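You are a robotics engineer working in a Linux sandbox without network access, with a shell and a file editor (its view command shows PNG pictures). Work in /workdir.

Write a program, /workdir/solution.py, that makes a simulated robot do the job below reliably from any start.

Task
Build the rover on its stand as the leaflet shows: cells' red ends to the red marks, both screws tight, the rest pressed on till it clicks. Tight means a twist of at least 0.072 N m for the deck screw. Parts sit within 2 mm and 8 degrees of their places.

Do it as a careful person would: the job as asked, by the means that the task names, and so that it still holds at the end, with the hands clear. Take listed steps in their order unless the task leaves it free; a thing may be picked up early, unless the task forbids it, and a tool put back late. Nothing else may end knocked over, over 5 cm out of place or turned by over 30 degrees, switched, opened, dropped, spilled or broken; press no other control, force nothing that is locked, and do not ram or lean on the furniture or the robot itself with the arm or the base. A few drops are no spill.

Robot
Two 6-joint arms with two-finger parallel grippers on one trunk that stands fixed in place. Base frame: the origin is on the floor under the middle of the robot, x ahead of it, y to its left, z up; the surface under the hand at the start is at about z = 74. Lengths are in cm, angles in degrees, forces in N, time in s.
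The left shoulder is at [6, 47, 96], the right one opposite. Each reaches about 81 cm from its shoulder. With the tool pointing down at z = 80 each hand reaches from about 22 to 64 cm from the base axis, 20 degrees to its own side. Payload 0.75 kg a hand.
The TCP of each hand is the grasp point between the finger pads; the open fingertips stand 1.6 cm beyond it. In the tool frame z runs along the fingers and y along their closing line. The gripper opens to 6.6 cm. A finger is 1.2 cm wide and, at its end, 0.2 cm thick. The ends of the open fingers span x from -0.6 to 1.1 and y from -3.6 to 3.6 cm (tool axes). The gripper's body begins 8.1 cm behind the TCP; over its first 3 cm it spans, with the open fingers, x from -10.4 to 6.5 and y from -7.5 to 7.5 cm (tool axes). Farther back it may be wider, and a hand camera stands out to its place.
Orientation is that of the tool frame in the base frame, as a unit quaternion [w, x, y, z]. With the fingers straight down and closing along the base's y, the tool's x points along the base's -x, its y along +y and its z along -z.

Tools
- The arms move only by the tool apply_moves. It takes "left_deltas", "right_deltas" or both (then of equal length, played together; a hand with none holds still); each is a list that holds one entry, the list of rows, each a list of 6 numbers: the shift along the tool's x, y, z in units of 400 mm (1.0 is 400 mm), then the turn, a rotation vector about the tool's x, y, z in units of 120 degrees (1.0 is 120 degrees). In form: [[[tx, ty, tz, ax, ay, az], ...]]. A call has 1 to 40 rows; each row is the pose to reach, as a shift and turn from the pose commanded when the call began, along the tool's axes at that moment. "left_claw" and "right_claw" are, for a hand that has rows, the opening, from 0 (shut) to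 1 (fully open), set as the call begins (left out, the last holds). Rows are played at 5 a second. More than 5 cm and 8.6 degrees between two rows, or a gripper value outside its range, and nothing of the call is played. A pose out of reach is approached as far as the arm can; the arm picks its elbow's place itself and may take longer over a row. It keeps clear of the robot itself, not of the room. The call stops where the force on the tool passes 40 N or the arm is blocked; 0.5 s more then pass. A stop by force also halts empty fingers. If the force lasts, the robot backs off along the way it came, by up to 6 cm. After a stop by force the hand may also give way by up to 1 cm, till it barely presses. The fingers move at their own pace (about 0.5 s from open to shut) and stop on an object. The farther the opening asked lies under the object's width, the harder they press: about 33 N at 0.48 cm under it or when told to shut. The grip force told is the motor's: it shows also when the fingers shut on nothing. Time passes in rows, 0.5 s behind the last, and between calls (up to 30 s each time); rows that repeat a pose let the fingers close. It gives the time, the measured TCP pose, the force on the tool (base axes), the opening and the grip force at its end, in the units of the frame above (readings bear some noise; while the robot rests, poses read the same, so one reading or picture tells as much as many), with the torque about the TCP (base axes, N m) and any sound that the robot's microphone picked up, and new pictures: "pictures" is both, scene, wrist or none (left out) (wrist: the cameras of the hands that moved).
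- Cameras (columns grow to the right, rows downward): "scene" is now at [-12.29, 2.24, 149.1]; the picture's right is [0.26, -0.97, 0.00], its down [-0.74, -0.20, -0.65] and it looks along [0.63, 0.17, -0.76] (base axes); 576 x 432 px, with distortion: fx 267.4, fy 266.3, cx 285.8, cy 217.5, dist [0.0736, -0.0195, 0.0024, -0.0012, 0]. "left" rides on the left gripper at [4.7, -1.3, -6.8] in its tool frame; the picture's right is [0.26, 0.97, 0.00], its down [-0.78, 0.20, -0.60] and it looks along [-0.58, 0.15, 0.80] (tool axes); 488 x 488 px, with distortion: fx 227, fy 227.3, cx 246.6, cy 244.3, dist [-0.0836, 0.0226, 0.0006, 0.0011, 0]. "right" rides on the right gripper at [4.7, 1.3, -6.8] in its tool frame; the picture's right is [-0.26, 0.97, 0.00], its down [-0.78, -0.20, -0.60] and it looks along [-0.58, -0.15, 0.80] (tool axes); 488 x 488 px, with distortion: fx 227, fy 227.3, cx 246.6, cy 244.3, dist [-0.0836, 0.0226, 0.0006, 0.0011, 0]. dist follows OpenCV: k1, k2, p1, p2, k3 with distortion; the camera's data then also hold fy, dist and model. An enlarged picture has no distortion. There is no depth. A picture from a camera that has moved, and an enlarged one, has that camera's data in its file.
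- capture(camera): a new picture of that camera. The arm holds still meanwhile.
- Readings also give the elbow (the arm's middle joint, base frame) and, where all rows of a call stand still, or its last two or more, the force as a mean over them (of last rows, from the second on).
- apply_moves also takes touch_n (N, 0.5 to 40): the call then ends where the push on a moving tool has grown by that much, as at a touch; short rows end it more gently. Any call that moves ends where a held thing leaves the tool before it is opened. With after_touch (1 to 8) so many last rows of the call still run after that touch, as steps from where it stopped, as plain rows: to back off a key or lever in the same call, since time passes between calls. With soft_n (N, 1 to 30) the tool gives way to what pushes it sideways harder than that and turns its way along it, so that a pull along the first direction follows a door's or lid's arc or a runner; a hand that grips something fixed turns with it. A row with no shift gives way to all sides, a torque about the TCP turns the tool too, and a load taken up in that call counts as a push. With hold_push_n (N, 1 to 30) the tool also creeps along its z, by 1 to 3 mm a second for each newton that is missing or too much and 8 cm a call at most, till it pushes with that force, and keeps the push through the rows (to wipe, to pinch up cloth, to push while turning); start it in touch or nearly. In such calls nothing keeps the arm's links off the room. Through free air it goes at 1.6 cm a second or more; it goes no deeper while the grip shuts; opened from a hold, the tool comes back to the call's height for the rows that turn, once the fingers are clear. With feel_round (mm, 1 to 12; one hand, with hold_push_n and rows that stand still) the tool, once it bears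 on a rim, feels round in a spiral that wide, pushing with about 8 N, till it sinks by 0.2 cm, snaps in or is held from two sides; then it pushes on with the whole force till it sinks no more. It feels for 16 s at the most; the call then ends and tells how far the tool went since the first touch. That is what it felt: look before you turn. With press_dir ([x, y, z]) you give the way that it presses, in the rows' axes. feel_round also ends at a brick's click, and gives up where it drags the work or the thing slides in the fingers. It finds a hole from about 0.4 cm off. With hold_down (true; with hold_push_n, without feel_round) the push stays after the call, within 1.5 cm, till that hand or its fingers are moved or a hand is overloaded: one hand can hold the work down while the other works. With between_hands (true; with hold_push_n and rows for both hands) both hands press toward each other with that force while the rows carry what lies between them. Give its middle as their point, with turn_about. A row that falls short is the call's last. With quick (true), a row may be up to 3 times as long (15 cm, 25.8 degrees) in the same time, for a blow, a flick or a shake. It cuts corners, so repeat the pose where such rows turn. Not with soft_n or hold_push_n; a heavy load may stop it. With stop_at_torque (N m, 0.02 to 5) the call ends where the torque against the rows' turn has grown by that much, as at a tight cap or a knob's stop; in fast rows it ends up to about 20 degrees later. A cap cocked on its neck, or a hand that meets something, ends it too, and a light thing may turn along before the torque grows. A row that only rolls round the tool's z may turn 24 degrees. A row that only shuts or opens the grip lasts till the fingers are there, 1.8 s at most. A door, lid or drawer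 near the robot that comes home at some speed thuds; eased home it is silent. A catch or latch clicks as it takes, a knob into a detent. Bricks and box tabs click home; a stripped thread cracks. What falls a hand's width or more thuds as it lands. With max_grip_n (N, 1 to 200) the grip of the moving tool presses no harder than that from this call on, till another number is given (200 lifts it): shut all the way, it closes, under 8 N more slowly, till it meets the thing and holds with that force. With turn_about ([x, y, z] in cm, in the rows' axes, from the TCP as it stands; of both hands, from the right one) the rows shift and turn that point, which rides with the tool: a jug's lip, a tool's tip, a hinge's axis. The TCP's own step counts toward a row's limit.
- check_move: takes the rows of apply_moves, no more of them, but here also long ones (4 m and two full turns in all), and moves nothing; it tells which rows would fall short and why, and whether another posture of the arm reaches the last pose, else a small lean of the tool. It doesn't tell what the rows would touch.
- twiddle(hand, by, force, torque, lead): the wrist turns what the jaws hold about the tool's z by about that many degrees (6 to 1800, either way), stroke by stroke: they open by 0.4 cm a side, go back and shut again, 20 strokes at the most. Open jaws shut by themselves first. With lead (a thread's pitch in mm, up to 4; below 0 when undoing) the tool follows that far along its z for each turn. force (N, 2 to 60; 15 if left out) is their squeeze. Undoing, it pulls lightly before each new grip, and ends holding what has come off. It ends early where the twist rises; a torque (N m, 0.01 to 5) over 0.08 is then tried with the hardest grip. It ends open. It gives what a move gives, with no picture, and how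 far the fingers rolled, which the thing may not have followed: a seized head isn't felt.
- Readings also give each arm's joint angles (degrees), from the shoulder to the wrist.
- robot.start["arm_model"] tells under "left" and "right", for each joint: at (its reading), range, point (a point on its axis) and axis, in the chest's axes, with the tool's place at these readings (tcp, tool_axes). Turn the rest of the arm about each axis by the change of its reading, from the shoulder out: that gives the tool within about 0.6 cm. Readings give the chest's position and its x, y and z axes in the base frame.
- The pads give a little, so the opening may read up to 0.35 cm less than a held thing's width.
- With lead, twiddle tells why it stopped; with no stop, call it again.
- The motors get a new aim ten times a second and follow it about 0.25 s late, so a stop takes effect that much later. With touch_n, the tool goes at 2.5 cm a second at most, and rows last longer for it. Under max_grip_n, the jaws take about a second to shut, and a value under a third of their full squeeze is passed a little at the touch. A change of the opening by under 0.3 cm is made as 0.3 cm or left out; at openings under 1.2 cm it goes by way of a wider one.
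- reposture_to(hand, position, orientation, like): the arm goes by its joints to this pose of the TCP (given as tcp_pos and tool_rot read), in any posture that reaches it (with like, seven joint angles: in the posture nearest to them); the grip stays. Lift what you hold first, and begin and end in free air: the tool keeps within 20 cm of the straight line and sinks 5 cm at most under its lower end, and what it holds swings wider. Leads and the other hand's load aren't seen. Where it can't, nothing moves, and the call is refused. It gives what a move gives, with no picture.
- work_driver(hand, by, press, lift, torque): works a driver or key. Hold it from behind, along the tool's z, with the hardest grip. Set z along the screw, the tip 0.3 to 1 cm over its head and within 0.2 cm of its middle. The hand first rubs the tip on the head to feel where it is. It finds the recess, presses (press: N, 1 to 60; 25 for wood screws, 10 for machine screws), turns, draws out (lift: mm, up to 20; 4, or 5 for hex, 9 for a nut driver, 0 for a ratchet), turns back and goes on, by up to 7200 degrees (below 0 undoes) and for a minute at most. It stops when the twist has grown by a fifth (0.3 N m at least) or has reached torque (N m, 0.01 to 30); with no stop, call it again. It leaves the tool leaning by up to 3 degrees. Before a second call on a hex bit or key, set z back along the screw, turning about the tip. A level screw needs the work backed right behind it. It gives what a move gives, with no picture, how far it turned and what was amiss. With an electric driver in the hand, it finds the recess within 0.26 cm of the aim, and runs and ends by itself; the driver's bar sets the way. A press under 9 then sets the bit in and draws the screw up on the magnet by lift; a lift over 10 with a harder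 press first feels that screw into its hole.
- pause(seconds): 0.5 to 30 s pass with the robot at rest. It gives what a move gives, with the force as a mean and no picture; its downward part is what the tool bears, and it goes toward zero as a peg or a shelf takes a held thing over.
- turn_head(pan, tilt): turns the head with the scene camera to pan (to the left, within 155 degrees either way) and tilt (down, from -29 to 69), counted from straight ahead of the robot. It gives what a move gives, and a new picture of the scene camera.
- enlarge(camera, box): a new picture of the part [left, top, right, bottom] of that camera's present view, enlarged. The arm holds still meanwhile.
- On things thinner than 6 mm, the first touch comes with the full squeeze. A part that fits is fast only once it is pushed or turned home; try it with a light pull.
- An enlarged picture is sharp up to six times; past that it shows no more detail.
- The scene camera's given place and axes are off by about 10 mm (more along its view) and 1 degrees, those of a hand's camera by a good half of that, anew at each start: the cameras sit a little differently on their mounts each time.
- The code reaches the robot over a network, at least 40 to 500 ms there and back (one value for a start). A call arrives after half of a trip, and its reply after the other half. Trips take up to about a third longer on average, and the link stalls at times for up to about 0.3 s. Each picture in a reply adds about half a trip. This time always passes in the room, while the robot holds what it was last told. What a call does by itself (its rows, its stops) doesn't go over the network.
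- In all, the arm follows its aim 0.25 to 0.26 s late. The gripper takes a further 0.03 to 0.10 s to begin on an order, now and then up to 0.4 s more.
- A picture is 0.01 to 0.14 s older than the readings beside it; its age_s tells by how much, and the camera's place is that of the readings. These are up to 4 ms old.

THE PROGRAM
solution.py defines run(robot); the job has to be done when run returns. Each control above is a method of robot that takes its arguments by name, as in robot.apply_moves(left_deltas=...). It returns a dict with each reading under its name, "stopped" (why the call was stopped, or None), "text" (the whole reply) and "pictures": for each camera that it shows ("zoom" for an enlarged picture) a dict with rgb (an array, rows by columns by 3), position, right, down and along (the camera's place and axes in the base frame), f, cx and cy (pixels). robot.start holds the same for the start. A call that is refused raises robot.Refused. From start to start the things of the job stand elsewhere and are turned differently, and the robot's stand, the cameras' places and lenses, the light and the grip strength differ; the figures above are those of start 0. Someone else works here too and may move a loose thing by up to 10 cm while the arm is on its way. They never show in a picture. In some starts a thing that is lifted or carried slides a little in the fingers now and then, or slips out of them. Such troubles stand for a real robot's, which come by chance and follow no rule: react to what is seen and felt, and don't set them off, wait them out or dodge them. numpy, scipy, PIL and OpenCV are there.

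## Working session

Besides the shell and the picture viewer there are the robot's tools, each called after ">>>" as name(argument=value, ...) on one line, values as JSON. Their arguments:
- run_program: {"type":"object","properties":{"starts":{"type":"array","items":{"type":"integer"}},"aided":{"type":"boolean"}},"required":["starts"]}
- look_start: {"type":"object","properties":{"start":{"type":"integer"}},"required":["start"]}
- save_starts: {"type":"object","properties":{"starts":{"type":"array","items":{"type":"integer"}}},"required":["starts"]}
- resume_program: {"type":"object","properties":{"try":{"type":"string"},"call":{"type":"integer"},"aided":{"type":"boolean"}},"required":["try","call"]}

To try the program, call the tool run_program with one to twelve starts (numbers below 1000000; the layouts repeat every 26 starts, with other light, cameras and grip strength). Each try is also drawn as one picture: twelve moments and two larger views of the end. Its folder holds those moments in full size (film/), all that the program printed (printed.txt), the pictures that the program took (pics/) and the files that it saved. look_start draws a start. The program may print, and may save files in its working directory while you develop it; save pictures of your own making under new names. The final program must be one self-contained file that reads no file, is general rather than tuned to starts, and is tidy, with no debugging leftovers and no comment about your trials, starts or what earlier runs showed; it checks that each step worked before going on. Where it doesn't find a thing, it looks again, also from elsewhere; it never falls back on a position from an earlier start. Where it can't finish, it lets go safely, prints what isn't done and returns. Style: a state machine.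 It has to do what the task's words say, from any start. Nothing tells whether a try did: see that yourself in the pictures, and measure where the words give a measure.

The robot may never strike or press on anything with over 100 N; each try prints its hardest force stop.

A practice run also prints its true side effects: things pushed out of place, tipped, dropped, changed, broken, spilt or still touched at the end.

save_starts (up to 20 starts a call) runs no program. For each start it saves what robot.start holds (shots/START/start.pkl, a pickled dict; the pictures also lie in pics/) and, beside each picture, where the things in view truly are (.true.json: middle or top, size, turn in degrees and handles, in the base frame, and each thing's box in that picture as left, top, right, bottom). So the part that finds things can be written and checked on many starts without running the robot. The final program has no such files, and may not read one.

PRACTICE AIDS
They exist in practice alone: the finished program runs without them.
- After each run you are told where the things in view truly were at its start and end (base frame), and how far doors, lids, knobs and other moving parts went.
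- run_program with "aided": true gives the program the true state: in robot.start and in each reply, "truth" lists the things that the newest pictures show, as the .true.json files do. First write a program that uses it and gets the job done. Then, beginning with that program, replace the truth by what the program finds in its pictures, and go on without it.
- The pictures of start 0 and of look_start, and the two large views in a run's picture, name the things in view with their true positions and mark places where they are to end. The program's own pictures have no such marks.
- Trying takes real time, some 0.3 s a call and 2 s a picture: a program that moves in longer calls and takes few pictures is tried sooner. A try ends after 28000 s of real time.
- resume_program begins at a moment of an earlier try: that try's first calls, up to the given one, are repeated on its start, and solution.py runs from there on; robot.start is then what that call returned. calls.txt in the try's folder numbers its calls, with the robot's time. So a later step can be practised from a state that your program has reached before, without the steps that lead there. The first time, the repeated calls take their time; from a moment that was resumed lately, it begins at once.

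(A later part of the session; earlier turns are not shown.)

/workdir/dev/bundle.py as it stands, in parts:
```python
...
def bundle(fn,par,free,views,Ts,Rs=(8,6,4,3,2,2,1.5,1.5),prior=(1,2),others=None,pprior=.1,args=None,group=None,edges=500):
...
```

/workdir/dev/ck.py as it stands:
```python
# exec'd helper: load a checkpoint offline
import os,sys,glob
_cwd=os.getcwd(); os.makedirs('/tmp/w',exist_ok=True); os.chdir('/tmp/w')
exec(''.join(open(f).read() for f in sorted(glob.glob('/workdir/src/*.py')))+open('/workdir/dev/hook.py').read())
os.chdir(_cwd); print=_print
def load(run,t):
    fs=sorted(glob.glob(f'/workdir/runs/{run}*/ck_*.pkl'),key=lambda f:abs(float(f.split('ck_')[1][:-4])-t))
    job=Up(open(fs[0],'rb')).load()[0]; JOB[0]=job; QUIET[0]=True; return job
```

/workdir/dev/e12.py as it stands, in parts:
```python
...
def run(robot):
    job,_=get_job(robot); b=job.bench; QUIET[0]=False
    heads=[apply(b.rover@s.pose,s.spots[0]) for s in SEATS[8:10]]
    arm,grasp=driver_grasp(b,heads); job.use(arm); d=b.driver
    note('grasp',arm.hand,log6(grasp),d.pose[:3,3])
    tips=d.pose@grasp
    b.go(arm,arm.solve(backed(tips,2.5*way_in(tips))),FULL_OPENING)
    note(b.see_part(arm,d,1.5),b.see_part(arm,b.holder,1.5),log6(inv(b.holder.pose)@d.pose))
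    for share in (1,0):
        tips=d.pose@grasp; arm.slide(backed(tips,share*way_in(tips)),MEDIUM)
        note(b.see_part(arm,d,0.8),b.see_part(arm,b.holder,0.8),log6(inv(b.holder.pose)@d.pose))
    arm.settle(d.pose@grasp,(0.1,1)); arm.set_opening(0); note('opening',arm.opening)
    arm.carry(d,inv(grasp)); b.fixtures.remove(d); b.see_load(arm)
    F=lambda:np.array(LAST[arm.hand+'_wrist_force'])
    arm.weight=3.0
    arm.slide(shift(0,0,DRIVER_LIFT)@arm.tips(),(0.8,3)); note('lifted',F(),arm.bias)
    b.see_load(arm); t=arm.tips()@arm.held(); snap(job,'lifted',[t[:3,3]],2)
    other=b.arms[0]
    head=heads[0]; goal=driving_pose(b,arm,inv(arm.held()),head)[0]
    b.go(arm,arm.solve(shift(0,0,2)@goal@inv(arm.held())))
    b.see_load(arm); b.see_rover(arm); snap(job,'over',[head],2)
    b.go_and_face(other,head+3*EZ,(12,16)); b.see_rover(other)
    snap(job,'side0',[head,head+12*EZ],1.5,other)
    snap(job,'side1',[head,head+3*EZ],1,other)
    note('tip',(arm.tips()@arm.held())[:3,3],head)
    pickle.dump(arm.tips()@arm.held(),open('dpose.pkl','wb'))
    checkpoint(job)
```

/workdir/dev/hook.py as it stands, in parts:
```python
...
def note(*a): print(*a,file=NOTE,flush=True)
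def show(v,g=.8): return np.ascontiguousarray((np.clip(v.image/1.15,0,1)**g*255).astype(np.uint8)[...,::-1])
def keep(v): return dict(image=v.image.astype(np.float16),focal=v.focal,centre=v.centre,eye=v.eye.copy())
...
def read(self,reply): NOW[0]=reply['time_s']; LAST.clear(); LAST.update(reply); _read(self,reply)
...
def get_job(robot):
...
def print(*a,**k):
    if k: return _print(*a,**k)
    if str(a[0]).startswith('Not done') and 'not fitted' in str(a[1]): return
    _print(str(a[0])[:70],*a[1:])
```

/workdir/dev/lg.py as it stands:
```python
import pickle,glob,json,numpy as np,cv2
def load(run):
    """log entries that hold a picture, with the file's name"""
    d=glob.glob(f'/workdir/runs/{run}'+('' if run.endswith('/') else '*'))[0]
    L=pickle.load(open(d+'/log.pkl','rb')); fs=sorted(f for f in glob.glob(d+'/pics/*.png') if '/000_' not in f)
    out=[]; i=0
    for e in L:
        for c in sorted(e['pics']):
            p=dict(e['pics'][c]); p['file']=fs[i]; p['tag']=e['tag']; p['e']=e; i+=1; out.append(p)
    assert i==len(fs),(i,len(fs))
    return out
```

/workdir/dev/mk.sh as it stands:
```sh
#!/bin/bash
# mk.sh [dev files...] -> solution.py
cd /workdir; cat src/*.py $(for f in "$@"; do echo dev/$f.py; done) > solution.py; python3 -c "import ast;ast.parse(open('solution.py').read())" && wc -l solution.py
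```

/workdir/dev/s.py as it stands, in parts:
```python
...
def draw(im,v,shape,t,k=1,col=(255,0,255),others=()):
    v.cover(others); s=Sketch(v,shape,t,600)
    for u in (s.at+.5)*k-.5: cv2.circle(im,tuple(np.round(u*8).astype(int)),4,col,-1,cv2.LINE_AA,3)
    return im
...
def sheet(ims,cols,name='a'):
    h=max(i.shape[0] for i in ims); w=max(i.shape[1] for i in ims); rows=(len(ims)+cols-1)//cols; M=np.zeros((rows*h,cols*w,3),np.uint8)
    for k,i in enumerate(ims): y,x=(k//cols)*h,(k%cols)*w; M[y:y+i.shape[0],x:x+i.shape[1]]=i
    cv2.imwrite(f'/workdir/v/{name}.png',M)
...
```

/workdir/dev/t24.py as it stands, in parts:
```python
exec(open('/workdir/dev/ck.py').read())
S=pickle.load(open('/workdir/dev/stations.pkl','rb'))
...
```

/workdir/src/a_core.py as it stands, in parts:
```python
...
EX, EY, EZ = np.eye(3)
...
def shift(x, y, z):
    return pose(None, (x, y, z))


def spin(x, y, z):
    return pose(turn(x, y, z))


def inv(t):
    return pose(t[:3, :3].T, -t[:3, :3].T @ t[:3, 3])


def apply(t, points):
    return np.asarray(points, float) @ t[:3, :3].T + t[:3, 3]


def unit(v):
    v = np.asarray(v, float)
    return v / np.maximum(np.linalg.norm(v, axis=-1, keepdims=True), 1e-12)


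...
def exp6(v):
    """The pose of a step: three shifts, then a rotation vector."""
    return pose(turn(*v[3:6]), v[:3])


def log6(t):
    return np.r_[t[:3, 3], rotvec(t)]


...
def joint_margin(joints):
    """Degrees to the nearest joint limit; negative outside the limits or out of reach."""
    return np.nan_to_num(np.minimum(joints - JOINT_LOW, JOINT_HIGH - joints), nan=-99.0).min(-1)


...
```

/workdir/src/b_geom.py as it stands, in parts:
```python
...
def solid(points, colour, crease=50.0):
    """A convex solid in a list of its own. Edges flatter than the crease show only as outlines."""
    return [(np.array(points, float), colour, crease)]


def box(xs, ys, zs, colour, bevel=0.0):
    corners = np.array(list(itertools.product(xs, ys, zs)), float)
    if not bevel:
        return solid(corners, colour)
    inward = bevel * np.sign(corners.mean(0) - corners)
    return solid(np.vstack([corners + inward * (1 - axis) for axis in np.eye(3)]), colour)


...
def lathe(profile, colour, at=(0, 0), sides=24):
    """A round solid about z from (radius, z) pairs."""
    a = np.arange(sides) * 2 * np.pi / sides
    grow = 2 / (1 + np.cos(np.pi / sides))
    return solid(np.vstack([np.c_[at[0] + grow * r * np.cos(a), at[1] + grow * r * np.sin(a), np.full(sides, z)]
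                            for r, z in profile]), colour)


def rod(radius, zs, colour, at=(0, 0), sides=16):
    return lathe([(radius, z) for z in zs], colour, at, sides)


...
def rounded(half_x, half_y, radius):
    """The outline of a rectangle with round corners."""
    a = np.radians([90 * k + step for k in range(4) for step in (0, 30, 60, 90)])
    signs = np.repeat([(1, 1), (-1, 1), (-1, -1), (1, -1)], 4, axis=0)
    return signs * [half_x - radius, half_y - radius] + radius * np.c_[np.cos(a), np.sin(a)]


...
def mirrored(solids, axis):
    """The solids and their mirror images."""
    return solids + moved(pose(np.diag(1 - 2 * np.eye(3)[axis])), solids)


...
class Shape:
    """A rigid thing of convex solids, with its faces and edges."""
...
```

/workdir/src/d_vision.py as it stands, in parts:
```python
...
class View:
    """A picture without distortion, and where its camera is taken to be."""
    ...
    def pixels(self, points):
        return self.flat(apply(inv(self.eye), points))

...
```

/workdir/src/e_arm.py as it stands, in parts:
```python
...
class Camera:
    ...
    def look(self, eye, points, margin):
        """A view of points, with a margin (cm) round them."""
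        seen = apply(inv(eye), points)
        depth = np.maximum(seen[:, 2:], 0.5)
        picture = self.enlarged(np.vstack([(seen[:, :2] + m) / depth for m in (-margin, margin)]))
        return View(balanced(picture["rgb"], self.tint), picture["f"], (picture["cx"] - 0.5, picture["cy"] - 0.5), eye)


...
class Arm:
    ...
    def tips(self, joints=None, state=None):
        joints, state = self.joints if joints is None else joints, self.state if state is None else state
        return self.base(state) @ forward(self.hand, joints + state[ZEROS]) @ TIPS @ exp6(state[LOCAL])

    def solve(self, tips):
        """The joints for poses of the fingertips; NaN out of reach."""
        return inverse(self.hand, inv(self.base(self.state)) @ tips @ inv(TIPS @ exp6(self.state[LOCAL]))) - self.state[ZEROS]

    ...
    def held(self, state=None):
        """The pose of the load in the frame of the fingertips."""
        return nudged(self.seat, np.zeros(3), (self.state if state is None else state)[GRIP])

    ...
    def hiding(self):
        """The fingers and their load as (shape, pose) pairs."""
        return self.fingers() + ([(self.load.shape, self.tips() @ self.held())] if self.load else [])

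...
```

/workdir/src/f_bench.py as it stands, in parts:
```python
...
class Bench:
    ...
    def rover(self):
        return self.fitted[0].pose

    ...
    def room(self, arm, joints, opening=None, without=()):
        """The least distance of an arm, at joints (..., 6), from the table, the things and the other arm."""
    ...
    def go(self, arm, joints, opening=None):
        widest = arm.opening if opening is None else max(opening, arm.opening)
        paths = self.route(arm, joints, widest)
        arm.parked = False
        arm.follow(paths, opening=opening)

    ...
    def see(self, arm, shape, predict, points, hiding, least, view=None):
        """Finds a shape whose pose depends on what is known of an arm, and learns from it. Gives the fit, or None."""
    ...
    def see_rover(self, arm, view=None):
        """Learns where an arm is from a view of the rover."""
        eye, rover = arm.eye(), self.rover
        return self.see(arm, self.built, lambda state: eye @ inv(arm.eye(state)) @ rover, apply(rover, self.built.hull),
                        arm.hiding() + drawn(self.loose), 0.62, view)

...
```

View /workdir/v/a.png

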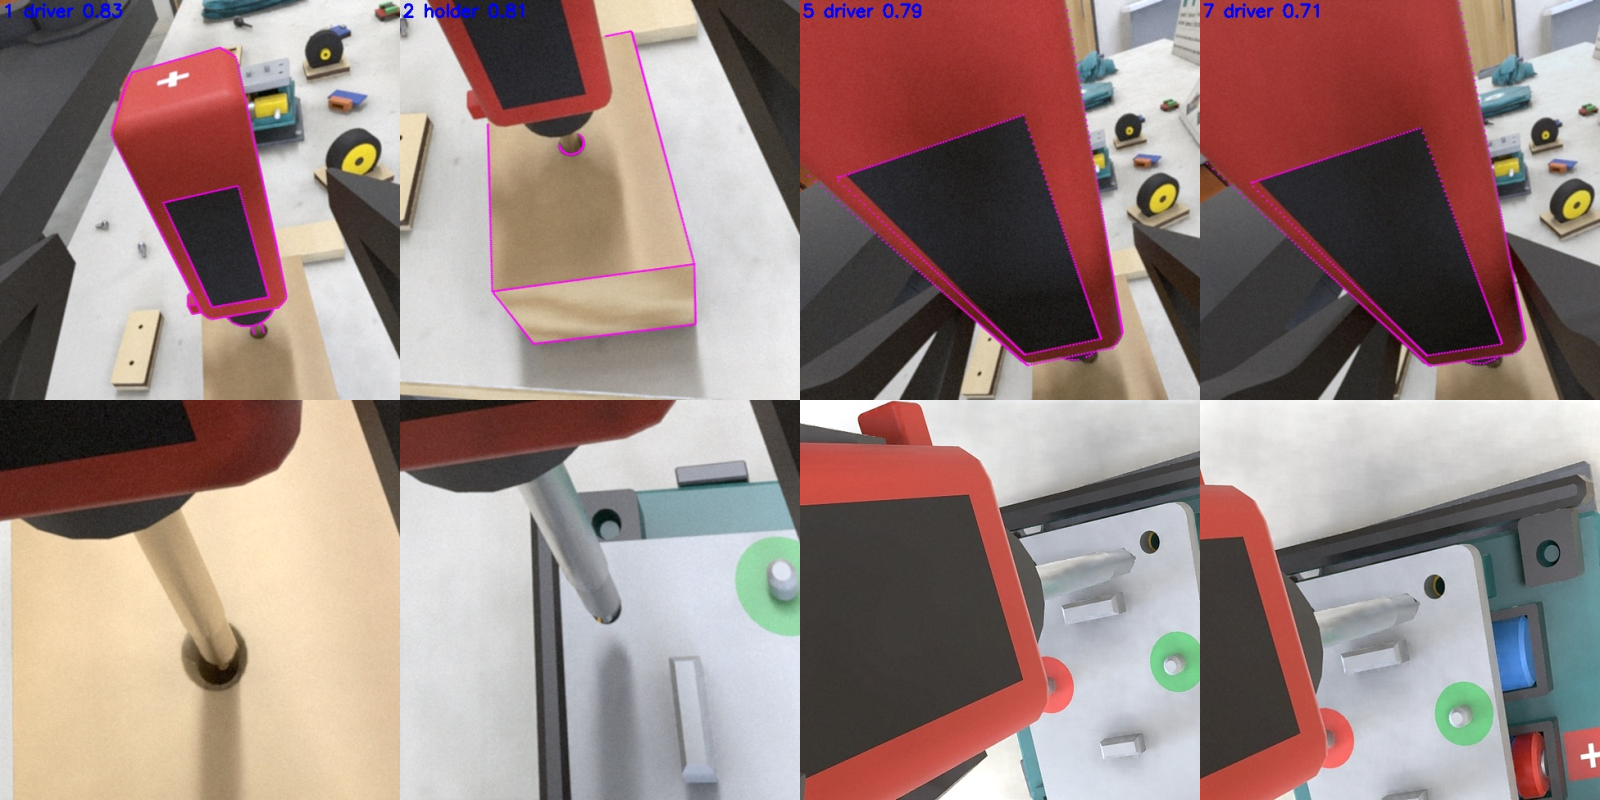

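```bash
cd /workdir && for s in 0 1; do awk '/^insert .* bumper/{f=1} f&&/^CK/{exit} f' runs/021_start$s/notes.txt | grep -v '^   #' | cut -c1-100; done; cat > dev/t25.py <<'E'
exec(open('/workdir/dev/ck.py').read())
d='/workdir/runs/024_start0/'; D=pickle.load(open(d+'dpose.pkl','rb')); ims=[]
for n in ('over','side1'):
    m=pickle.load(open(d+n+'.pkl','rb')); v=View(m['image'].astype(np.float32),m['focal'],m['centre'],m['eye']); im=show(v)
    for z in range(-3,4):
        u=v.pixels(apply(D,[(0,0,z)]))[0]; cv2.circle(im,tuple(u.astype(int)),2,(255,0,255),-1); cv2.putText(im,str(z),tuple(u.astype(int)+[8,-20]),0,.5,(255,0,0),1)
    ims.append(cv2.resize(im,(700,700)))
cv2.imwrite('/workdir/v/a.png',np.hstack(ims))
E
python3 dev/t25.py
```

```text
insert t614 w342 bumper
 R 0: m [-1  2 11] 0.3 F [-2  4  8]  #118
 R 8: m [-1  6  4] 0.2 F [-4 -1 15]  #118
 R 14: m [-2 11  1] 0.2 F [-6  4 21]  #118
 R 19: m [-2 11 -4] 0.3 F [-6 -2 31]  #118
 R 24: m [-4 12 -5] 0.4 F [-12   0  35]  #118
check t643 w359 bumper
  check False (0.92, array([ 0.02,  0.01,  0.12,  0.71, -0.26, -0.07]))
poke t643 w361 bumper
 P 8 [-4  0 -8] F [-4  2 10] 
 P 14 [ -5   2 -11] F [-6 -2 17] 
 P 19 [ -8   6 -11] F [-6 -1 22] 
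 P 24 [-11  13 -12] F [-6 -4 24] 
 P 8 [-14  14 -18] F [-1 -5  9] 
 P 14 [-16  19 -30] F [-4  0 17] 
 P 19 [-15  20 -31] F [-4 -3 20] 
 P 24 [-17  22 -33] F [-6 -5 28] 
 P 8 [ -7   3 -25] F [ 1 -3  6] 
 P 14 [ -8   6 -30] F [-3 -5 15] 
 P 19 [-13  -4 -50] F [-5 -3 18] 
 P 24 [-15  -4 -51] F [-7 -3 21] 
insert t770 w417 bumper
 R 0: m [-8 -5 32] 0.3 F [ 0 -1  8]  #129
 R 8: m [-8 -3 27] 0.2 F [-9 -6 16]  #129
   > 389 apply_moves heard: snap
 R 14: m [-8 -1 20] 0.4 F [-4  3 27] snap #129
check t792 w431 bumper
  check True (0.89, array([ 0.01, -0.02, -0.  , -1.04, -0.36,  0.06]))
```

View /workdir/v/a.png

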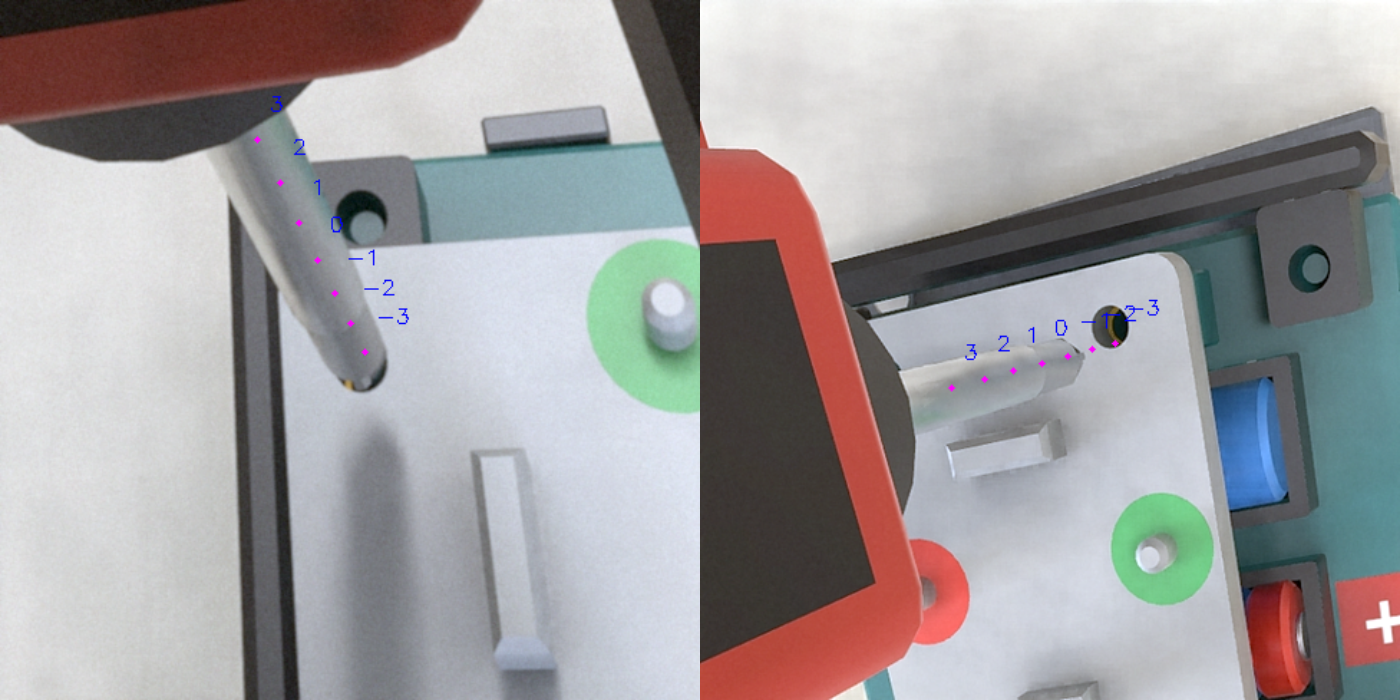

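```bash
cd /workdir && cat dev/m_driver.py | cut -c1-220; sed -n 1,42p dev/s.py | cut -c1-200; cat > dev/e13.py <<'E'
def run(robot):
    job,_=get_job(robot); b=job.bench; QUIET[0]=False; l,r=b.arms
    D=r.tips()@r.held(); tip=D[:3,3]; shots=[]
    def take(a,sets):
        eye=a.eye(); v=a.camera.look(eye,apply(b.rover,b.built.hull),1.5); f=b.see_rover(a,v) if a.load else b.see(a,b.built,lambda s:eye@inv(a.eye(s))@b.rover,None,a.hiding()+r.hiding(),.4,v)
        note('rover',f and f.score)
        if not f: return
        true_eye=b.rover@inv(f.pose)@eye
        for zs in sets:
            w=a.camera.look(a.eye(),apply(D,[(0,0,z) for z in zs]),1.0 if zs[1]<8 else 3.2); k=keep(w); k['eye']=true_eye; k['own']=a is r; shots.append(k)
    take(r,[(-2,7),(7,14)])
    for height,dist,way in ((1,13,-90),(1,13,-150),(1,13,-30),(12,20,-90),(12,20,-150),(12,20,-30),(12,20,-180),(1,13,-180)):
        best=None
        for tilt in (90,80,70,60):
          for dw in (0,-10,10,-20,20):
            cam=tip+EZ*(height+8)-dist*unit((np.cos(np.radians(way+dw)),np.sin(np.radians(way+dw)),0))
            t=spin(0,0,way+dw)@spin(0,180-tilt,0)@spin(0,0,180); t[:3,3]=cam-t[:3,:3]@l.mount[:3,3]; q=l.solve(t)
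            if best is None and joint_margin(q)>2 and b.room(l,q)>1: best=q
        note(height,way,best is not None)
        if best is None: continue
        try: b.go(l,best)
        except Trouble as e: note(e); continue
        take(l,[(-2,1),(-2,7.5),(5,12)] if height<5 else [(-2,7.5),(7,14),(14,20)])
    pickle.dump((shots,D),open('shots.pkl','wb'))
E
dev/mk.sh hook e13
```

```text
exec(open('/workdir/dev/s.py').read())
def hand_tool(bx,by,bz,hx,hy,z0,z1,cr,c0,p0,p1,pw,lx,lz,bv):
    s=box((-bx,bx),(-by,by),(0,bz),'wood')+spot(.55,bz,'black')+rod(.3,(bz,c0),'steel')+rod(cr,(c0,z0),'black')
    s+=box((-hx,hx),(-hy,hy),(z0,z1),'red',bv)+mirrored(box((hx-.1,hx+.02),(-pw,pw),(p0,p1),'black'),0)+box((-.4,.4),(-lx,0),(lz-.4,lz+.4),'red')
    return s
par=dict(bx=5.4,by=3.5,bz=7.2,hx=2.2,hy=2.2,z0=12.5,z1=23,cr=1.4,c0=10,p0=13.2,p1=19.3,pw=1.4,lx=3.3,lz=11.3,bv=.4)
V=[];Ts=[]
for s in (1,2,3,4,6,7,8,9,11,12):
    v=mosaic(f'008_start{s}/'); red=cv2.blur(likeness(v.hsv,COLOURS.index('red')),(50,100)); y,x=np.unravel_index(red.argmax(),red.shape)
    P=v.ground(np.array([[x,y]]),92)[0]; sh=Shape(hand_tool(**par))
    f=locate(v,sh,[shift(P[0],P[1],74)@spin(0,0,a) for a in range(-130,-50,8)],3,[3,3,1,1,1,10]); print(s,f.score,log6(f.pose))
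    V.append(v); Ts.append(f.pose)
par,Ts=bundle(hand_tool,par,list(par),V,Ts,(10,8,6,4,3,2,2),prior=(1,.7),pprior=.5,edges=300)
print(np.array([log6(T) for T in Ts]))
sheet([crop(v,Shape(hand_tool(**par)),T,420) for v,T in zip(V,Ts)],5,'b')
import sys,glob,time,json,pickle; sys.path.insert(0,'/workdir/dev')
from lg import load
for _f in sorted(glob.glob('/workdir/src/*.py')): exec(compile(open(_f).read(),_f,'exec'))
np.set_printoptions(suppress=True,precision=2,linewidth=200)
def camT(p): return pose(np.c_[p['right'],p['down'],p['along']],p['position'])
def rpose(r,h):
    q=r[h+'_tool_rot']; return pose(Rotation.from_quat([q[1],q[2],q[3],q[0]]).as_matrix(),r[h+'_tcp_pos'])
def rgb(p): return cv2.imread(p['file'])[...,::-1]
def show(v,g=.8): return np.ascontiguousarray((np.clip(v.image/1.15,0,1)**g*255).astype(np.uint8)[...,::-1])
def draw(im,v,shape,t,k=1,col=(255,0,255),others=()):
    v.cover(others); s=Sketch(v,shape,t,600)
    for u in (s.at+.5)*k-.5: cv2.circle(im,tuple(np.round(u*8).astype(int)),4,col,-1,cv2.LINE_AA,3)
    return im
def crop(v,shape,t,size=300,others=(),text='',pad=12):
    c=v.pixels(apply(t,shape.points)); p=v.patch(c.min(0)-pad,c.max(0)+pad,1.); k=size/max(p.size)
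    im=draw(cv2.resize(show(p),None,fx=k,fy=k,interpolation=cv2.INTER_CUBIC),p,shape,t,k,others=others)
    cv2.putText(im,text,(2,12),0,.45,(255,0,0),1); return im
def sheet(ims,cols,name='a'):
    h=max(i.shape[0] for i in ims); w=max(i.shape[1] for i in ims); rows=(len(ims)+cols-1)//cols; M=np.zeros((rows*h,cols*w,3),np.uint8)
    for k,i in enumerate(ims): y,x=(k//cols)*h,(k%cols)*w; M[y:y+i.shape[0],x:x+i.shape[1]]=i
    cv2.imwrite(f'/workdir/v/{name}.png',M)
exec(open('/workdir/dev/bundle.py').read())
def mosaic(run,k=1.):
    L=[p for p in load(run) if p['tag']=='tile']; p=L[0]; f=1200*k; W,H=int(2400*k),int(900*k); c=np.array([W/2,H*.55]); out=np.zeros((H,W,3),np.float32)
    eye=camT(p); u,v=np.meshgrid(np.arange(W)-c[0],np.arange(H)-c[1])
    for p in L:
        m=(np.dstack([u,v])/f*p['f']+[p['cx']-.5,p['cy']-.5]).astype(np.float32)
        im=rgb(p); ok=((m>1)&(m<np.array(im.shape[1::-1])-2)).all(2)
        out[ok]=cv2.remap(im,m,None,cv2.INTER_CUBIC)[ok]
    V=View(out,f,c,eye); lo,hi=V.pixels([[62,30,74],[32,-15,74]]).astype(int); mid=out[lo[1]:hi[1],lo[0]:hi[0]]
    tint=table_tint(mid); b=balanced(mid,tint); V.image=out/np.float32(mid.mean((0,1))/b.mean((0,1)))
    V.image[out.sum(2)==0]=.9
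    return V
def plot(series,title='',size=(330,260)):
    "series: list of (x,y) drawn as dots"
    im=np.full((size[1],size[0],3),255,np.uint8); X=np.concatenate([np.ravel(s[0]) for s in series]); Y=np.concatenate([np.ravel(s[1]) for s in series]); ok=np.isfinite(X+Y)
    lo=np.array([X[ok].min(),Y[ok].min()]); hi=np.array([X[ok].max(),Y[ok].max()])+1e-9; f=lambda x,y:(int(10+(x-lo[0])/(hi[0]-lo[0])*(size[0]-20)),int(size[1]-20-(y-lo[1])/(hi[1]-lo[1])*(size[1]-40))
    cv2.line(im,f(lo[0],0),f(hi[0],0),(200,200,200)); cv2.line(im,f(0,lo[1]),f(0,hi[1]),(200,200,200))
    for k,s in enumerate(series):
        for x,y in zip(np.ravel(s[0]),np.ravel(s[1])):
            if np.isfinite(x+y): cv2.circle(im,f(x,y),2,[(200,0,0),(0,0,220),(0,150,0),(0,140,200),(160,0,160),(120,120,0),(0,0,0),(120,120,120)][k%8],-1)
    cv2.putText(im,f'{title} y {lo[1]:.2f}..{hi[1]:.2f}',(3,13),0,.45,(0,0,0)); cv2.putText(im,f'x {lo[0]:.2f}..{hi[0]:.2f}',(3,size[1]-4),0,.45,(0,0,0)); cv2.rectangle(im,(0,0),(size[0]-1,size[1]-1),
2440 solution.py
```

>>> resume_program(try="024_start0", call=449)

```text
start 0: the program ran to its end; ended at 909 s after 31 calls; force stops 1, the hardest at 40 N; side effects: rover tools power is still touched; rover tools power does not stay where it was left; picture: runs/025_start0/film.png
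truly, at the start (base frame, cm): gear motor middle [32.2, 27.4, 75.1], turned -171.0 degrees; gear motor middle [39.6, 2.3, 75.1], turned 159.0 degrees; battery cell middle [41.0, 26.0, 74.9], turned -168.0 degrees; battery cell middle [50.4, 44.7, 74.9], turned 89.0 degrees; rover deck middle [43.3, -8.3, 76.0], turned -85.0 degrees; motor clip middle [28.3, 0.4, 74.6], turned 22.0 degrees; motor clip middle [51.9, 8.1, 74.6], turned -146.0 degrees; front bumper middle [44.9, 46.8, 74.8], turned -106.0 degrees; deck screw middle [22.5, -2.2, 74.3], turned -131.0 degrees; deck screw middle [28.7, -6.8, 74.3], turned -122.0 degrees; rover controller middle [44.0, 36.2, 74.8], turned -58.0 degrees; motor shield middle [61.7, 41.8, 74.9], turned -172.0 degrees; sonar sensor middle [51.5, 15.6, 74.7], turned 140.0 degrees; lamp dome middle [52.3, -22.1, 74.6], turned 103.0 degrees; lamp dome middle [56.0, -12.6, 74.6], turned 141.0 degrees; rover antenna middle [36.9, 51.7, 74.8], turned -56.0 degrees
truly, at the end (base frame, cm): gear motor middle [41.7, 18.0, 78.2], turned 178.0 degrees; gear motor middle [41.3, 9.4, 78.4], turned 178.0 degrees; battery cell middle [33.3, 14.1, 77.9], turned -93.0 degrees; battery cell middle [36.4, 13.9, 77.9], turned 88.0 degrees; rover deck middle [37.8, 13.9, 81.1], turned -92.0 degrees; motor clip middle [39.8, 17.4, 78.4], turned 87.0 degrees; motor clip middle [39.5, 10.2, 78.6], turned 88.0 degrees; front bumper middle [30.7, 14.1, 77.8], turned -92.0 degrees; rover controller middle [51.9, 37.5, 74.8], turned -67.0 degrees; motor shield middle [61.7, 41.8, 74.9], turned -172.0 degrees; sonar sensor middle [51.5, 15.6, 74.7], turned 140.0 degrees; lamp dome middle [56.0, -12.6, 74.6], turned 141.0 degrees; rover antenna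 middle [36.9, 51.7, 74.8], turned -56.0 degrees; rover wheel middle [50.0, 26.0, 77.0], turned -176.0 degrees; rover wheel middle [50.4, 0.8, 77.0], turned -156.0 degrees; electric cross screwdriver middle [34.2, 14.4, 95.3], turned -94.0 degrees
```

```bash
cd /workdir && grep -v '^   #' runs/025_start0/notes.txt | cut -c1-200; sed -n 1,34p dev/bundle.py | cut -c1-190 | head -8
```

```text
resumed /workdir/runs/024_start0/ck_855.7.pkl 857.9 [array([-0.03,  0.06,  0.01]), array([-0.15, -0.06,  0.04])]
rover 0.7476809412934319
1 -90 True
rover 0.7526846402589477
1 -150 True
rover 0.7391893279041836
1 -30 False
12 -90 True
rover 0.7875154580663878
12 -150 True
rover 0.7450406695547539
12 -30 True
rover 0.6879759278827412
12 -180 False
1 -180 True
   > 480 apply_moves stopped in row 15 (left hand): the force on the tool passed its limit at 40 N (the readings are from after the stop); the commanded pose is now the measured one
the left arm was stopped: stopped in row 15 (left hand): the force on the tool passed its limit at 40 N (the readings are from after the stop); the commanded pose is now the measured one
# model fitting on top of the runtime vision: parameters + poses
def bundle(fn,par,free,views,Ts,Rs=(8,6,4,3,2,2,1.5,1.5),prior=(1,2),others=None,pprior=.1,args=None,group=None,edges=500):
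    par=dict(par); p0=dict(par); nf=len(free); group=list(range(len(views))) if group is None else group
    T0=[T.copy() for T in Ts]; Ts=list(Ts); nv=len(Ts); args=args or [()]*len(views)
    for j,v in enumerate(views): v.cover(others(j) if others else [])
    for R in Rs:
        cache={}; data=[]
        for j,v in enumerate(views):
```

```bash
cd /workdir && cat > dev/m_driver2.py <<'E'
exec(open('/workdir/dev/s.py').read())
shots,D=pickle.load(open('/workdir/runs/025_start0/shots.pkl','rb'))
V=[View(m['image'].astype(np.float32),m['focal'],m['centre'],m['eye']) for m in shots]
ims=[cv2.resize(show(v),(300,300),interpolation=cv2.INTER_AREA) for v in V]
for k,i in enumerate(ims): cv2.putText(i,str(k),(3,15),0,.6,(255,0,0),2)
sheet(ims,6)
E
python3 dev/m_driver2.py; sed -n 9,34p dev/bundle.py | cut -c1-200
```

```text
            a=args[j]; gi=group[j]; T=Ts[gi]
            if a not in cache:
                sh=Shape(fn(*a,**par)); dP=[(np.vstack([s[0] for s in fn(*a,**dict(par,**{k:par[k]+1e-3}))])-sh.points)/1e-3 for k in free]; cache[a]=sh,dP
            sh,dP=cache[a]; sk=Sketch(v,sh,T,edges)
            if len(sk.at)<5: continue
            A,B=sh.points[sh.ends[:,0]],sh.points[sh.ends[:,1]]; d=B-A
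            tt=np.clip(((sk.points[:,None]-A)*d).sum(2)/(d*d).sum(1),0,1); e=np.linalg.norm(A+d*tt[...,None]-sk.points[:,None],axis=2).argmin(1); tt=tt[np.arange(len(e)),e][:,None]
            off,w=sk.match(v,sk.at,R); r=np.einsum('nk,nkj->nj',sk.normal,pixel_rates(v,apply(T,sk.points),T[:3,3]))
            J=np.zeros((len(e),nf+6*nv)); J[:,nf+6*gi:nf+6*gi+6]=r
            for i,D in enumerate(dP): J[:,i]=(((D[sh.ends[e,0]]*(1-tt)+D[sh.ends[e,1]]*tt)@T[:3,:3].T)*r[:,:3]).sum(1)
            data.append((J,off,w))
        J,off,w=[np.concatenate(x) for x in zip(*data)]
        pw=np.r_[np.full(nf,1/pprior**2),np.tile(np.repeat([1/prior[0]**2,1/prior[1]**2],3),nv)]
        x0=np.r_[[p0[k]-par[k] for k in free],np.concatenate([step_to(b,a,np.zeros(3)) for a,b in zip(T0,Ts)])]; x=np.zeros(len(pw))
        for it in range(6):
            r=off-J@x; W=w/(1+(r/(R/(1 if it<1 else 2.5)))**2)**2*.5
            H=J.T@(J*W[:,None])+np.diag(pw); x=np.linalg.solve(H,J.T@(W*off)+pw*x0)
        for i,k in enumerate(free): par[k]+=x[i]
        for j in range(nv): Ts[j]=nudged(Ts[j],Ts[j][:3,3],x[nf+6*j:nf+6*j+6])
    sd=np.sqrt(np.diag(np.linalg.inv(H)))
    print('inl',[round(float(((abs(o)<1)&(w>0)).mean()),2) for _,o,w in data],'rms',round(float(np.sqrt((W*r*r).sum()/W.sum())),2))
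    print(', '.join(f'{k}={par[k]:.3f}' +('?' if sd[i]>.03 else '') for i,k in enumerate(free)))
    return par,Ts
def mkview(p,cam=None):
    im=rgb(p); cam=cam or p['e']['cam']; d=p['file'].rsplit('/',1)[0]
    return View(balanced(im,table_tint(cv2.imread(f'{d}/000_{cam}.png')[...,::-1])),p['f'],(p['cx']-.5,p['cy']-.5),camT(p))
```

View /workdir/v/a.png

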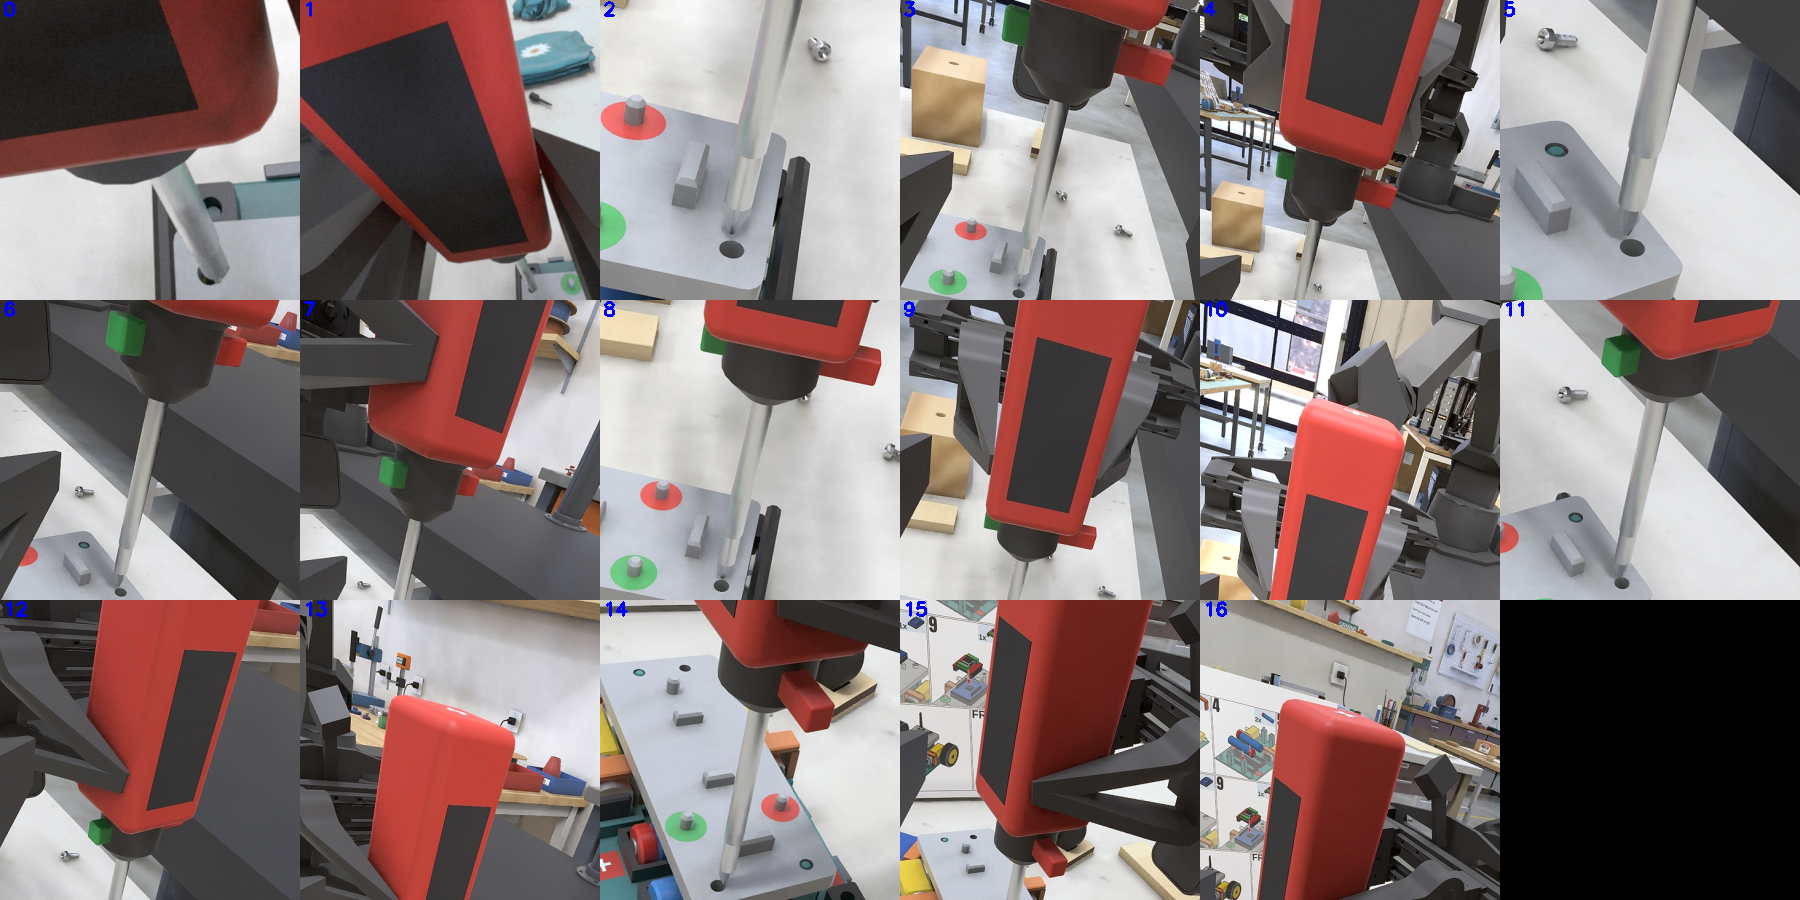

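```bash
cd /workdir && cat > dev/m_driver2.py <<'E'
exec(open('/workdir/dev/s.py').read())
shots,D=pickle.load(open('/workdir/runs/025_start0/shots.pkl','rb'))
V=[View(m['image'].astype(np.float32),m['focal'],m['centre'],m['eye']) for m in shots]
def tool(t0,t1,br,b1,sr,s1,k0,k1,cr,z0,z1,hx,hy,bv,pw,p0,p1,lr,lg,l0,l1,lw):
    return (lathe([(t0,0),(br,t1),(br,b1)],'shiny',sides=12)+rod(sr,(b1,s1),'shiny',sides=16)+lathe([(k0,s1),(cr,k1),(cr,z0)],'black')
      +box((-hx,hx),(-hy,hy),(z0,z1),'red',bv)+mirrored(box((hx-.1,hx+.02),(-pw,pw),(p0,p1),'black'),0)
      +box((-lw,lw),(-lr,0),(l0,l1),'red',.1)+box((-lw,lw),(0,lg),(l0,l1),'green',.1))
par=dict(t0=.06,t1=.45,br=.24,b1=1.6,sr=.3,s1=7.6,k0=.7,k1=8.5,cr=1.43,z0=10.6,z1=21.6,hx=2.09,hy=2.09,bv=.47,pw=1.32,p0=11.6,p1=18.3,lr=3.1,lg=2.1,l0=9.2,l1=10.1,lw=.4)
G=[0,0]+[1+k//3 for k in range(15)]
T=D@shift(0,0,-1.6)
# a first common pose from the side views
sh=Shape(tool(**par))
if len(sys.argv)>1:
    par,Ts=bundle(tool,par,list(par),V[2:],[T],(30,24,18,14,10,8,6,5,4),prior=(1,3),pprior=.3,group=[0]*15); T=Ts[0]; print(log6(inv(D)@T))
    par,Ts=bundle(tool,par,list(par),V,[T]*6,(10,8,6,4,3,2,2,1.5),prior=(.05,.4),pprior=.2,group=G); print(np.array([log6(inv(T)@t) for t in Ts]))
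else: Ts=[T]*6
sh=Shape(tool(**par))
sheet([cv2.resize(draw(show(V[k]),V[k],sh,Ts[G[k]]),(400,400),interpolation=cv2.INTER_AREA) for k in (0,1,2,3,5,6,9,16)],4)
E
python3 dev/m_driver2.py 1
```

```text
inl [0.18, 0.2, 0.27, 0.83, 0.64, 0.31, 0.68, 0.97, 0.82, 0.49, 0.81, 0.7, 0.46, 0.64, 0.7] rms 0.66
t0=0.298, t1=0.450?, br=0.301, b1=1.481, sr=0.333, s1=7.655, k0=0.662, k1=8.469, cr=1.423, z0=10.284, z1=21.736, hx=2.111, hy=2.056, bv=0.395, pw=1.288, p0=11.671, p1=18.033, lr=3.078, lg=2.096, l0=8.886, l1=9.769, lw=0.444
[ 0.34 -0.01 -1.94 -1.04 -0.29  1.17]
inl [0.44, 0.48, 0.83, 0.88, 0.89, 0.95, 0.9, 0.88, 0.87, 0.92, 0.75, 0.85, 0.91, 0.71, 0.85, 0.78, 0.63] rms 0.25
t0=0.299, t1=0.453?, br=0.298, b1=1.479, sr=0.334, s1=7.645, k0=0.677, k1=8.464, cr=1.439, z0=10.253, z1=21.771, hx=2.080, hy=2.076, bv=0.394, pw=1.297, p0=11.631, p1=18.016, lr=3.089, lg=2.087, l0=8.852, l1=9.750, lw=0.420
[[-0.03  0.06  0.1   0.28  0.39  0.2 ]
 [ 0.03  0.07  0.03 -0.06  0.28  0.44]
 [-0.    0.    0.01 -0.05  0.16  0.23]
 [ 0.   -0.03 -0.02 -0.11  0.24  0.44]
 [-0.02 -0.04 -0.01 -0.09  0.07  0.3 ]
 [-0.05 -0.06 -0.12  0.13 -0.02  0.07]]
```

View /workdir/v/a.png

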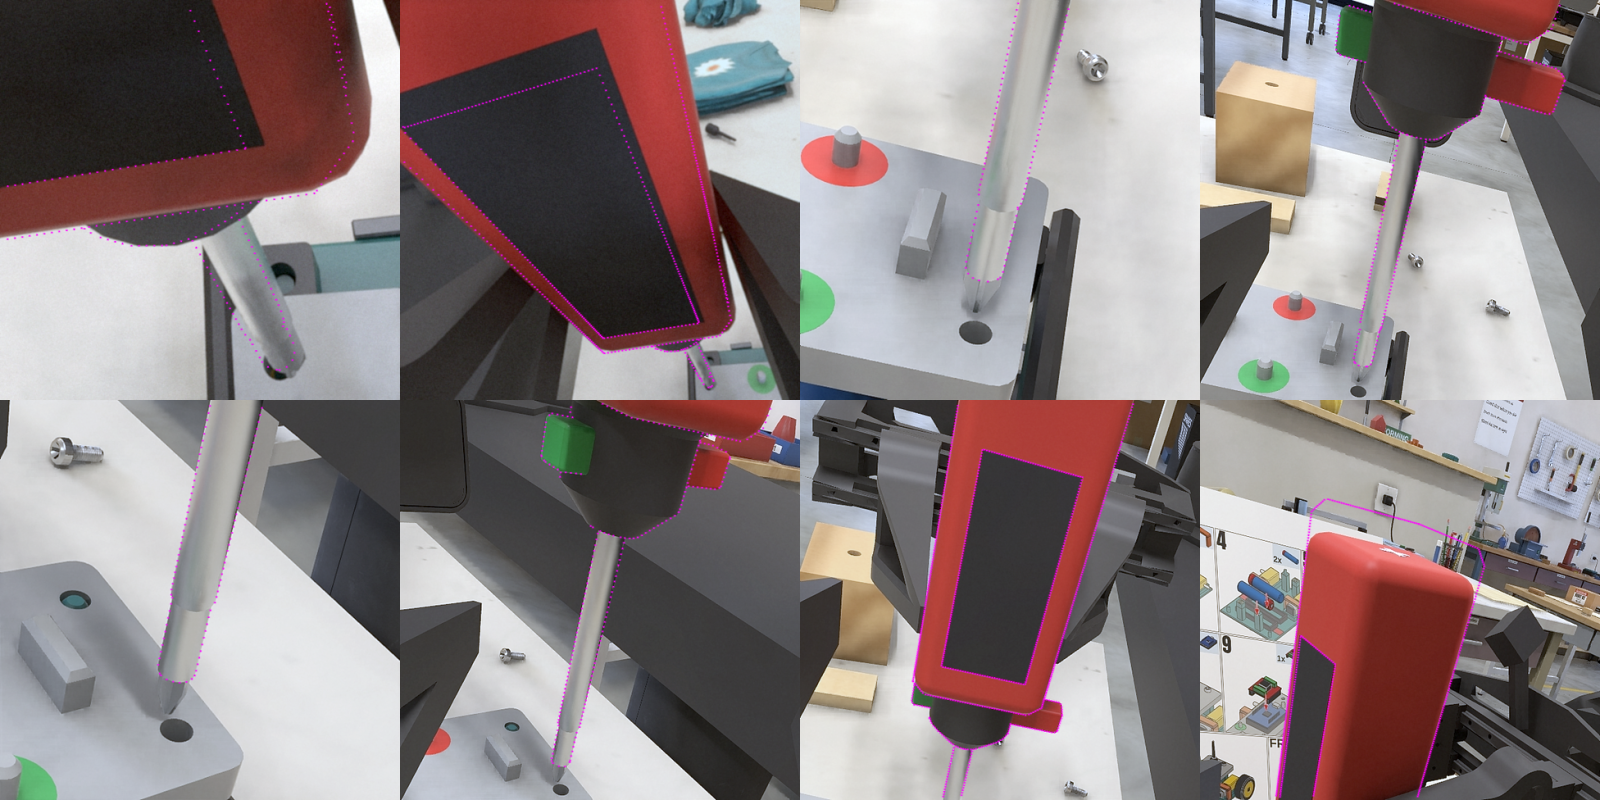

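```bash
cd /workdir && grep -n "^def rounded" -A6 src/b_geom.py; grep -n "^def solid" -A3 src/b_geom.py; cat > dev/m_driver2.py <<'E'
exec(open('/workdir/dev/s.py').read())
shots,D=pickle.load(open('/workdir/runs/025_start0/shots.pkl','rb'))
V=[View(m['image'].astype(np.float32),m['focal'],m['centre'],m['eye']) for m in shots]
def tool(t0,t1,br,b1,sr,s1,k0,k1,cr,z0,z1,hx,bv,pw,p0,p1,lr,lg,l0,l1,lw):
    body=solid([(x,y,z) for k in (0.05,0.3,0.65,1) for z in (z0+bv*(1-np.sqrt(1-(1-k)**2+0*k)),) [:0]+(z0+bv*(1-np.sqrt(1-k*k)),z1-bv*(1-np.sqrt(1-k*k))) for x,y in rounded(hx-bv+bv*k,hx-bv+bv*k,bv*k)],'red',60)
    return (lathe([(t0,0),(br,t1),(br,b1)],'shiny',sides=12)+rod(sr,(b1,s1),'shiny',sides=16)+lathe([(k0,s1),(cr,k1),(cr,z0)],'black')
      +body+mirrored(box((hx-.1,hx+.01),(-pw,pw),(p0,p1),'black'),0)
      +box((-lw,lw),(-lr,0),(l0,l1),'red',.1)+box((-lw,lw),(0,lg),(l0,l1),'green',.1))
o=.62
par=dict(t0=.07,t1=o,br=.298,b1=1.48+o,sr=.334,s1=7.645+o,k0=.677,k1=8.464+o,cr=1.439,z0=10.25+o,z1=20.9+o,hx=2.08,bv=.5,pw=1.297,p0=11.63+o,p1=18.02+o,lr=3.09,lg=2.09,l0=8.85+o,l1=9.75+o,lw=.42)
G=[0,0]+[1+k//3 for k in range(15)]
T=D@exp6(np.array([0.34,-0.01,-1.94,-1.04,-0.29,1.4]))@shift(0,0,-o)
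par,Ts=bundle(tool,par,list(par),V[2:],[T]*5,(10,8,6,4,3,2,2,1.5),prior=(.06,.4),pprior=.15,group=[g-1 for g in G[2:]]); print(np.array([log6(inv(T)@t) for t in Ts]))
_,T0=bundle(tool,par,[],V[:2],[T],(40,30,20,14,10,8,6,4,3,2,2),prior=(1,3),group=[0,0]); print(log6(inv(T)@T0[0]),log6(inv(D)@T0[0])); Ts=T0+Ts
sh=Shape(tool(**par)); print(len(sh.planes),len(sh.points))
sheet([cv2.resize(draw(show(V[k]),V[k],sh,Ts[G[k]]),(400,400),interpolation=cv2.INTER_AREA) for k in (0,1,2,3,5,6,9,16)],4)
E
python3 dev/m_driver2.py
```

```text
44:def rounded(half_x, half_y, radius):
45-    """The outline of a rectangle with round corners."""
46-    a = np.radians([90 * k + step for k in range(4) for step in (0, 30, 60, 90)])
47-    signs = np.repeat([(1, 1), (-1, 1), (-1, -1), (1, -1)], 4, axis=0)
48-    return signs * [half_x - radius, half_y - radius] + radius * np.c_[np.cos(a), np.sin(a)]
49-
50-
10:def solid(points, colour, crease=50.0):
11-    """A convex solid in a list of its own. Edges flatter than the crease show only as outlines."""
12-    return [(np.array(points, float), colour, crease)]
13-
inl [0.76, 0.89, 0.96, 0.9, 0.91, 0.88, 0.86, 0.95, 0.93, 0.89, 0.93, 0.91, 0.89, 0.89, 0.95] rms 0.24
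t0=0.195, t1=0.585?, br=0.299, b1=2.077?, sr=0.335, s1=8.263, k0=0.692, k1=9.075, cr=1.442, z0=10.848, z1=21.577, hx=2.094, bv=0.617, pw=1.294, p0=12.243, p1=18.617, lr=3.080, lg=2.083, l0=9.461, l1=10.350, lw=0.429
[[ 0.04  0.07  0.04 -0.09  0.14  0.29]
 [ 0.02 -0.02  0.01 -0.16  0.08  0.03]
 [-0.01 -0.03  0.03 -0.09  0.04  0.15]
 [-0.01 -0.06 -0.01 -0.01  0.19  0.07]
 [-0.06 -0.09 -0.08  0.11 -0.11  0.45]]
inl [0.54, 0.87] rms 0.35

[0.15 0.24 0.52 0.25 0.41 0.02] [ 0.49  0.23 -2.05 -0.8   0.13  1.42]
8 332
```

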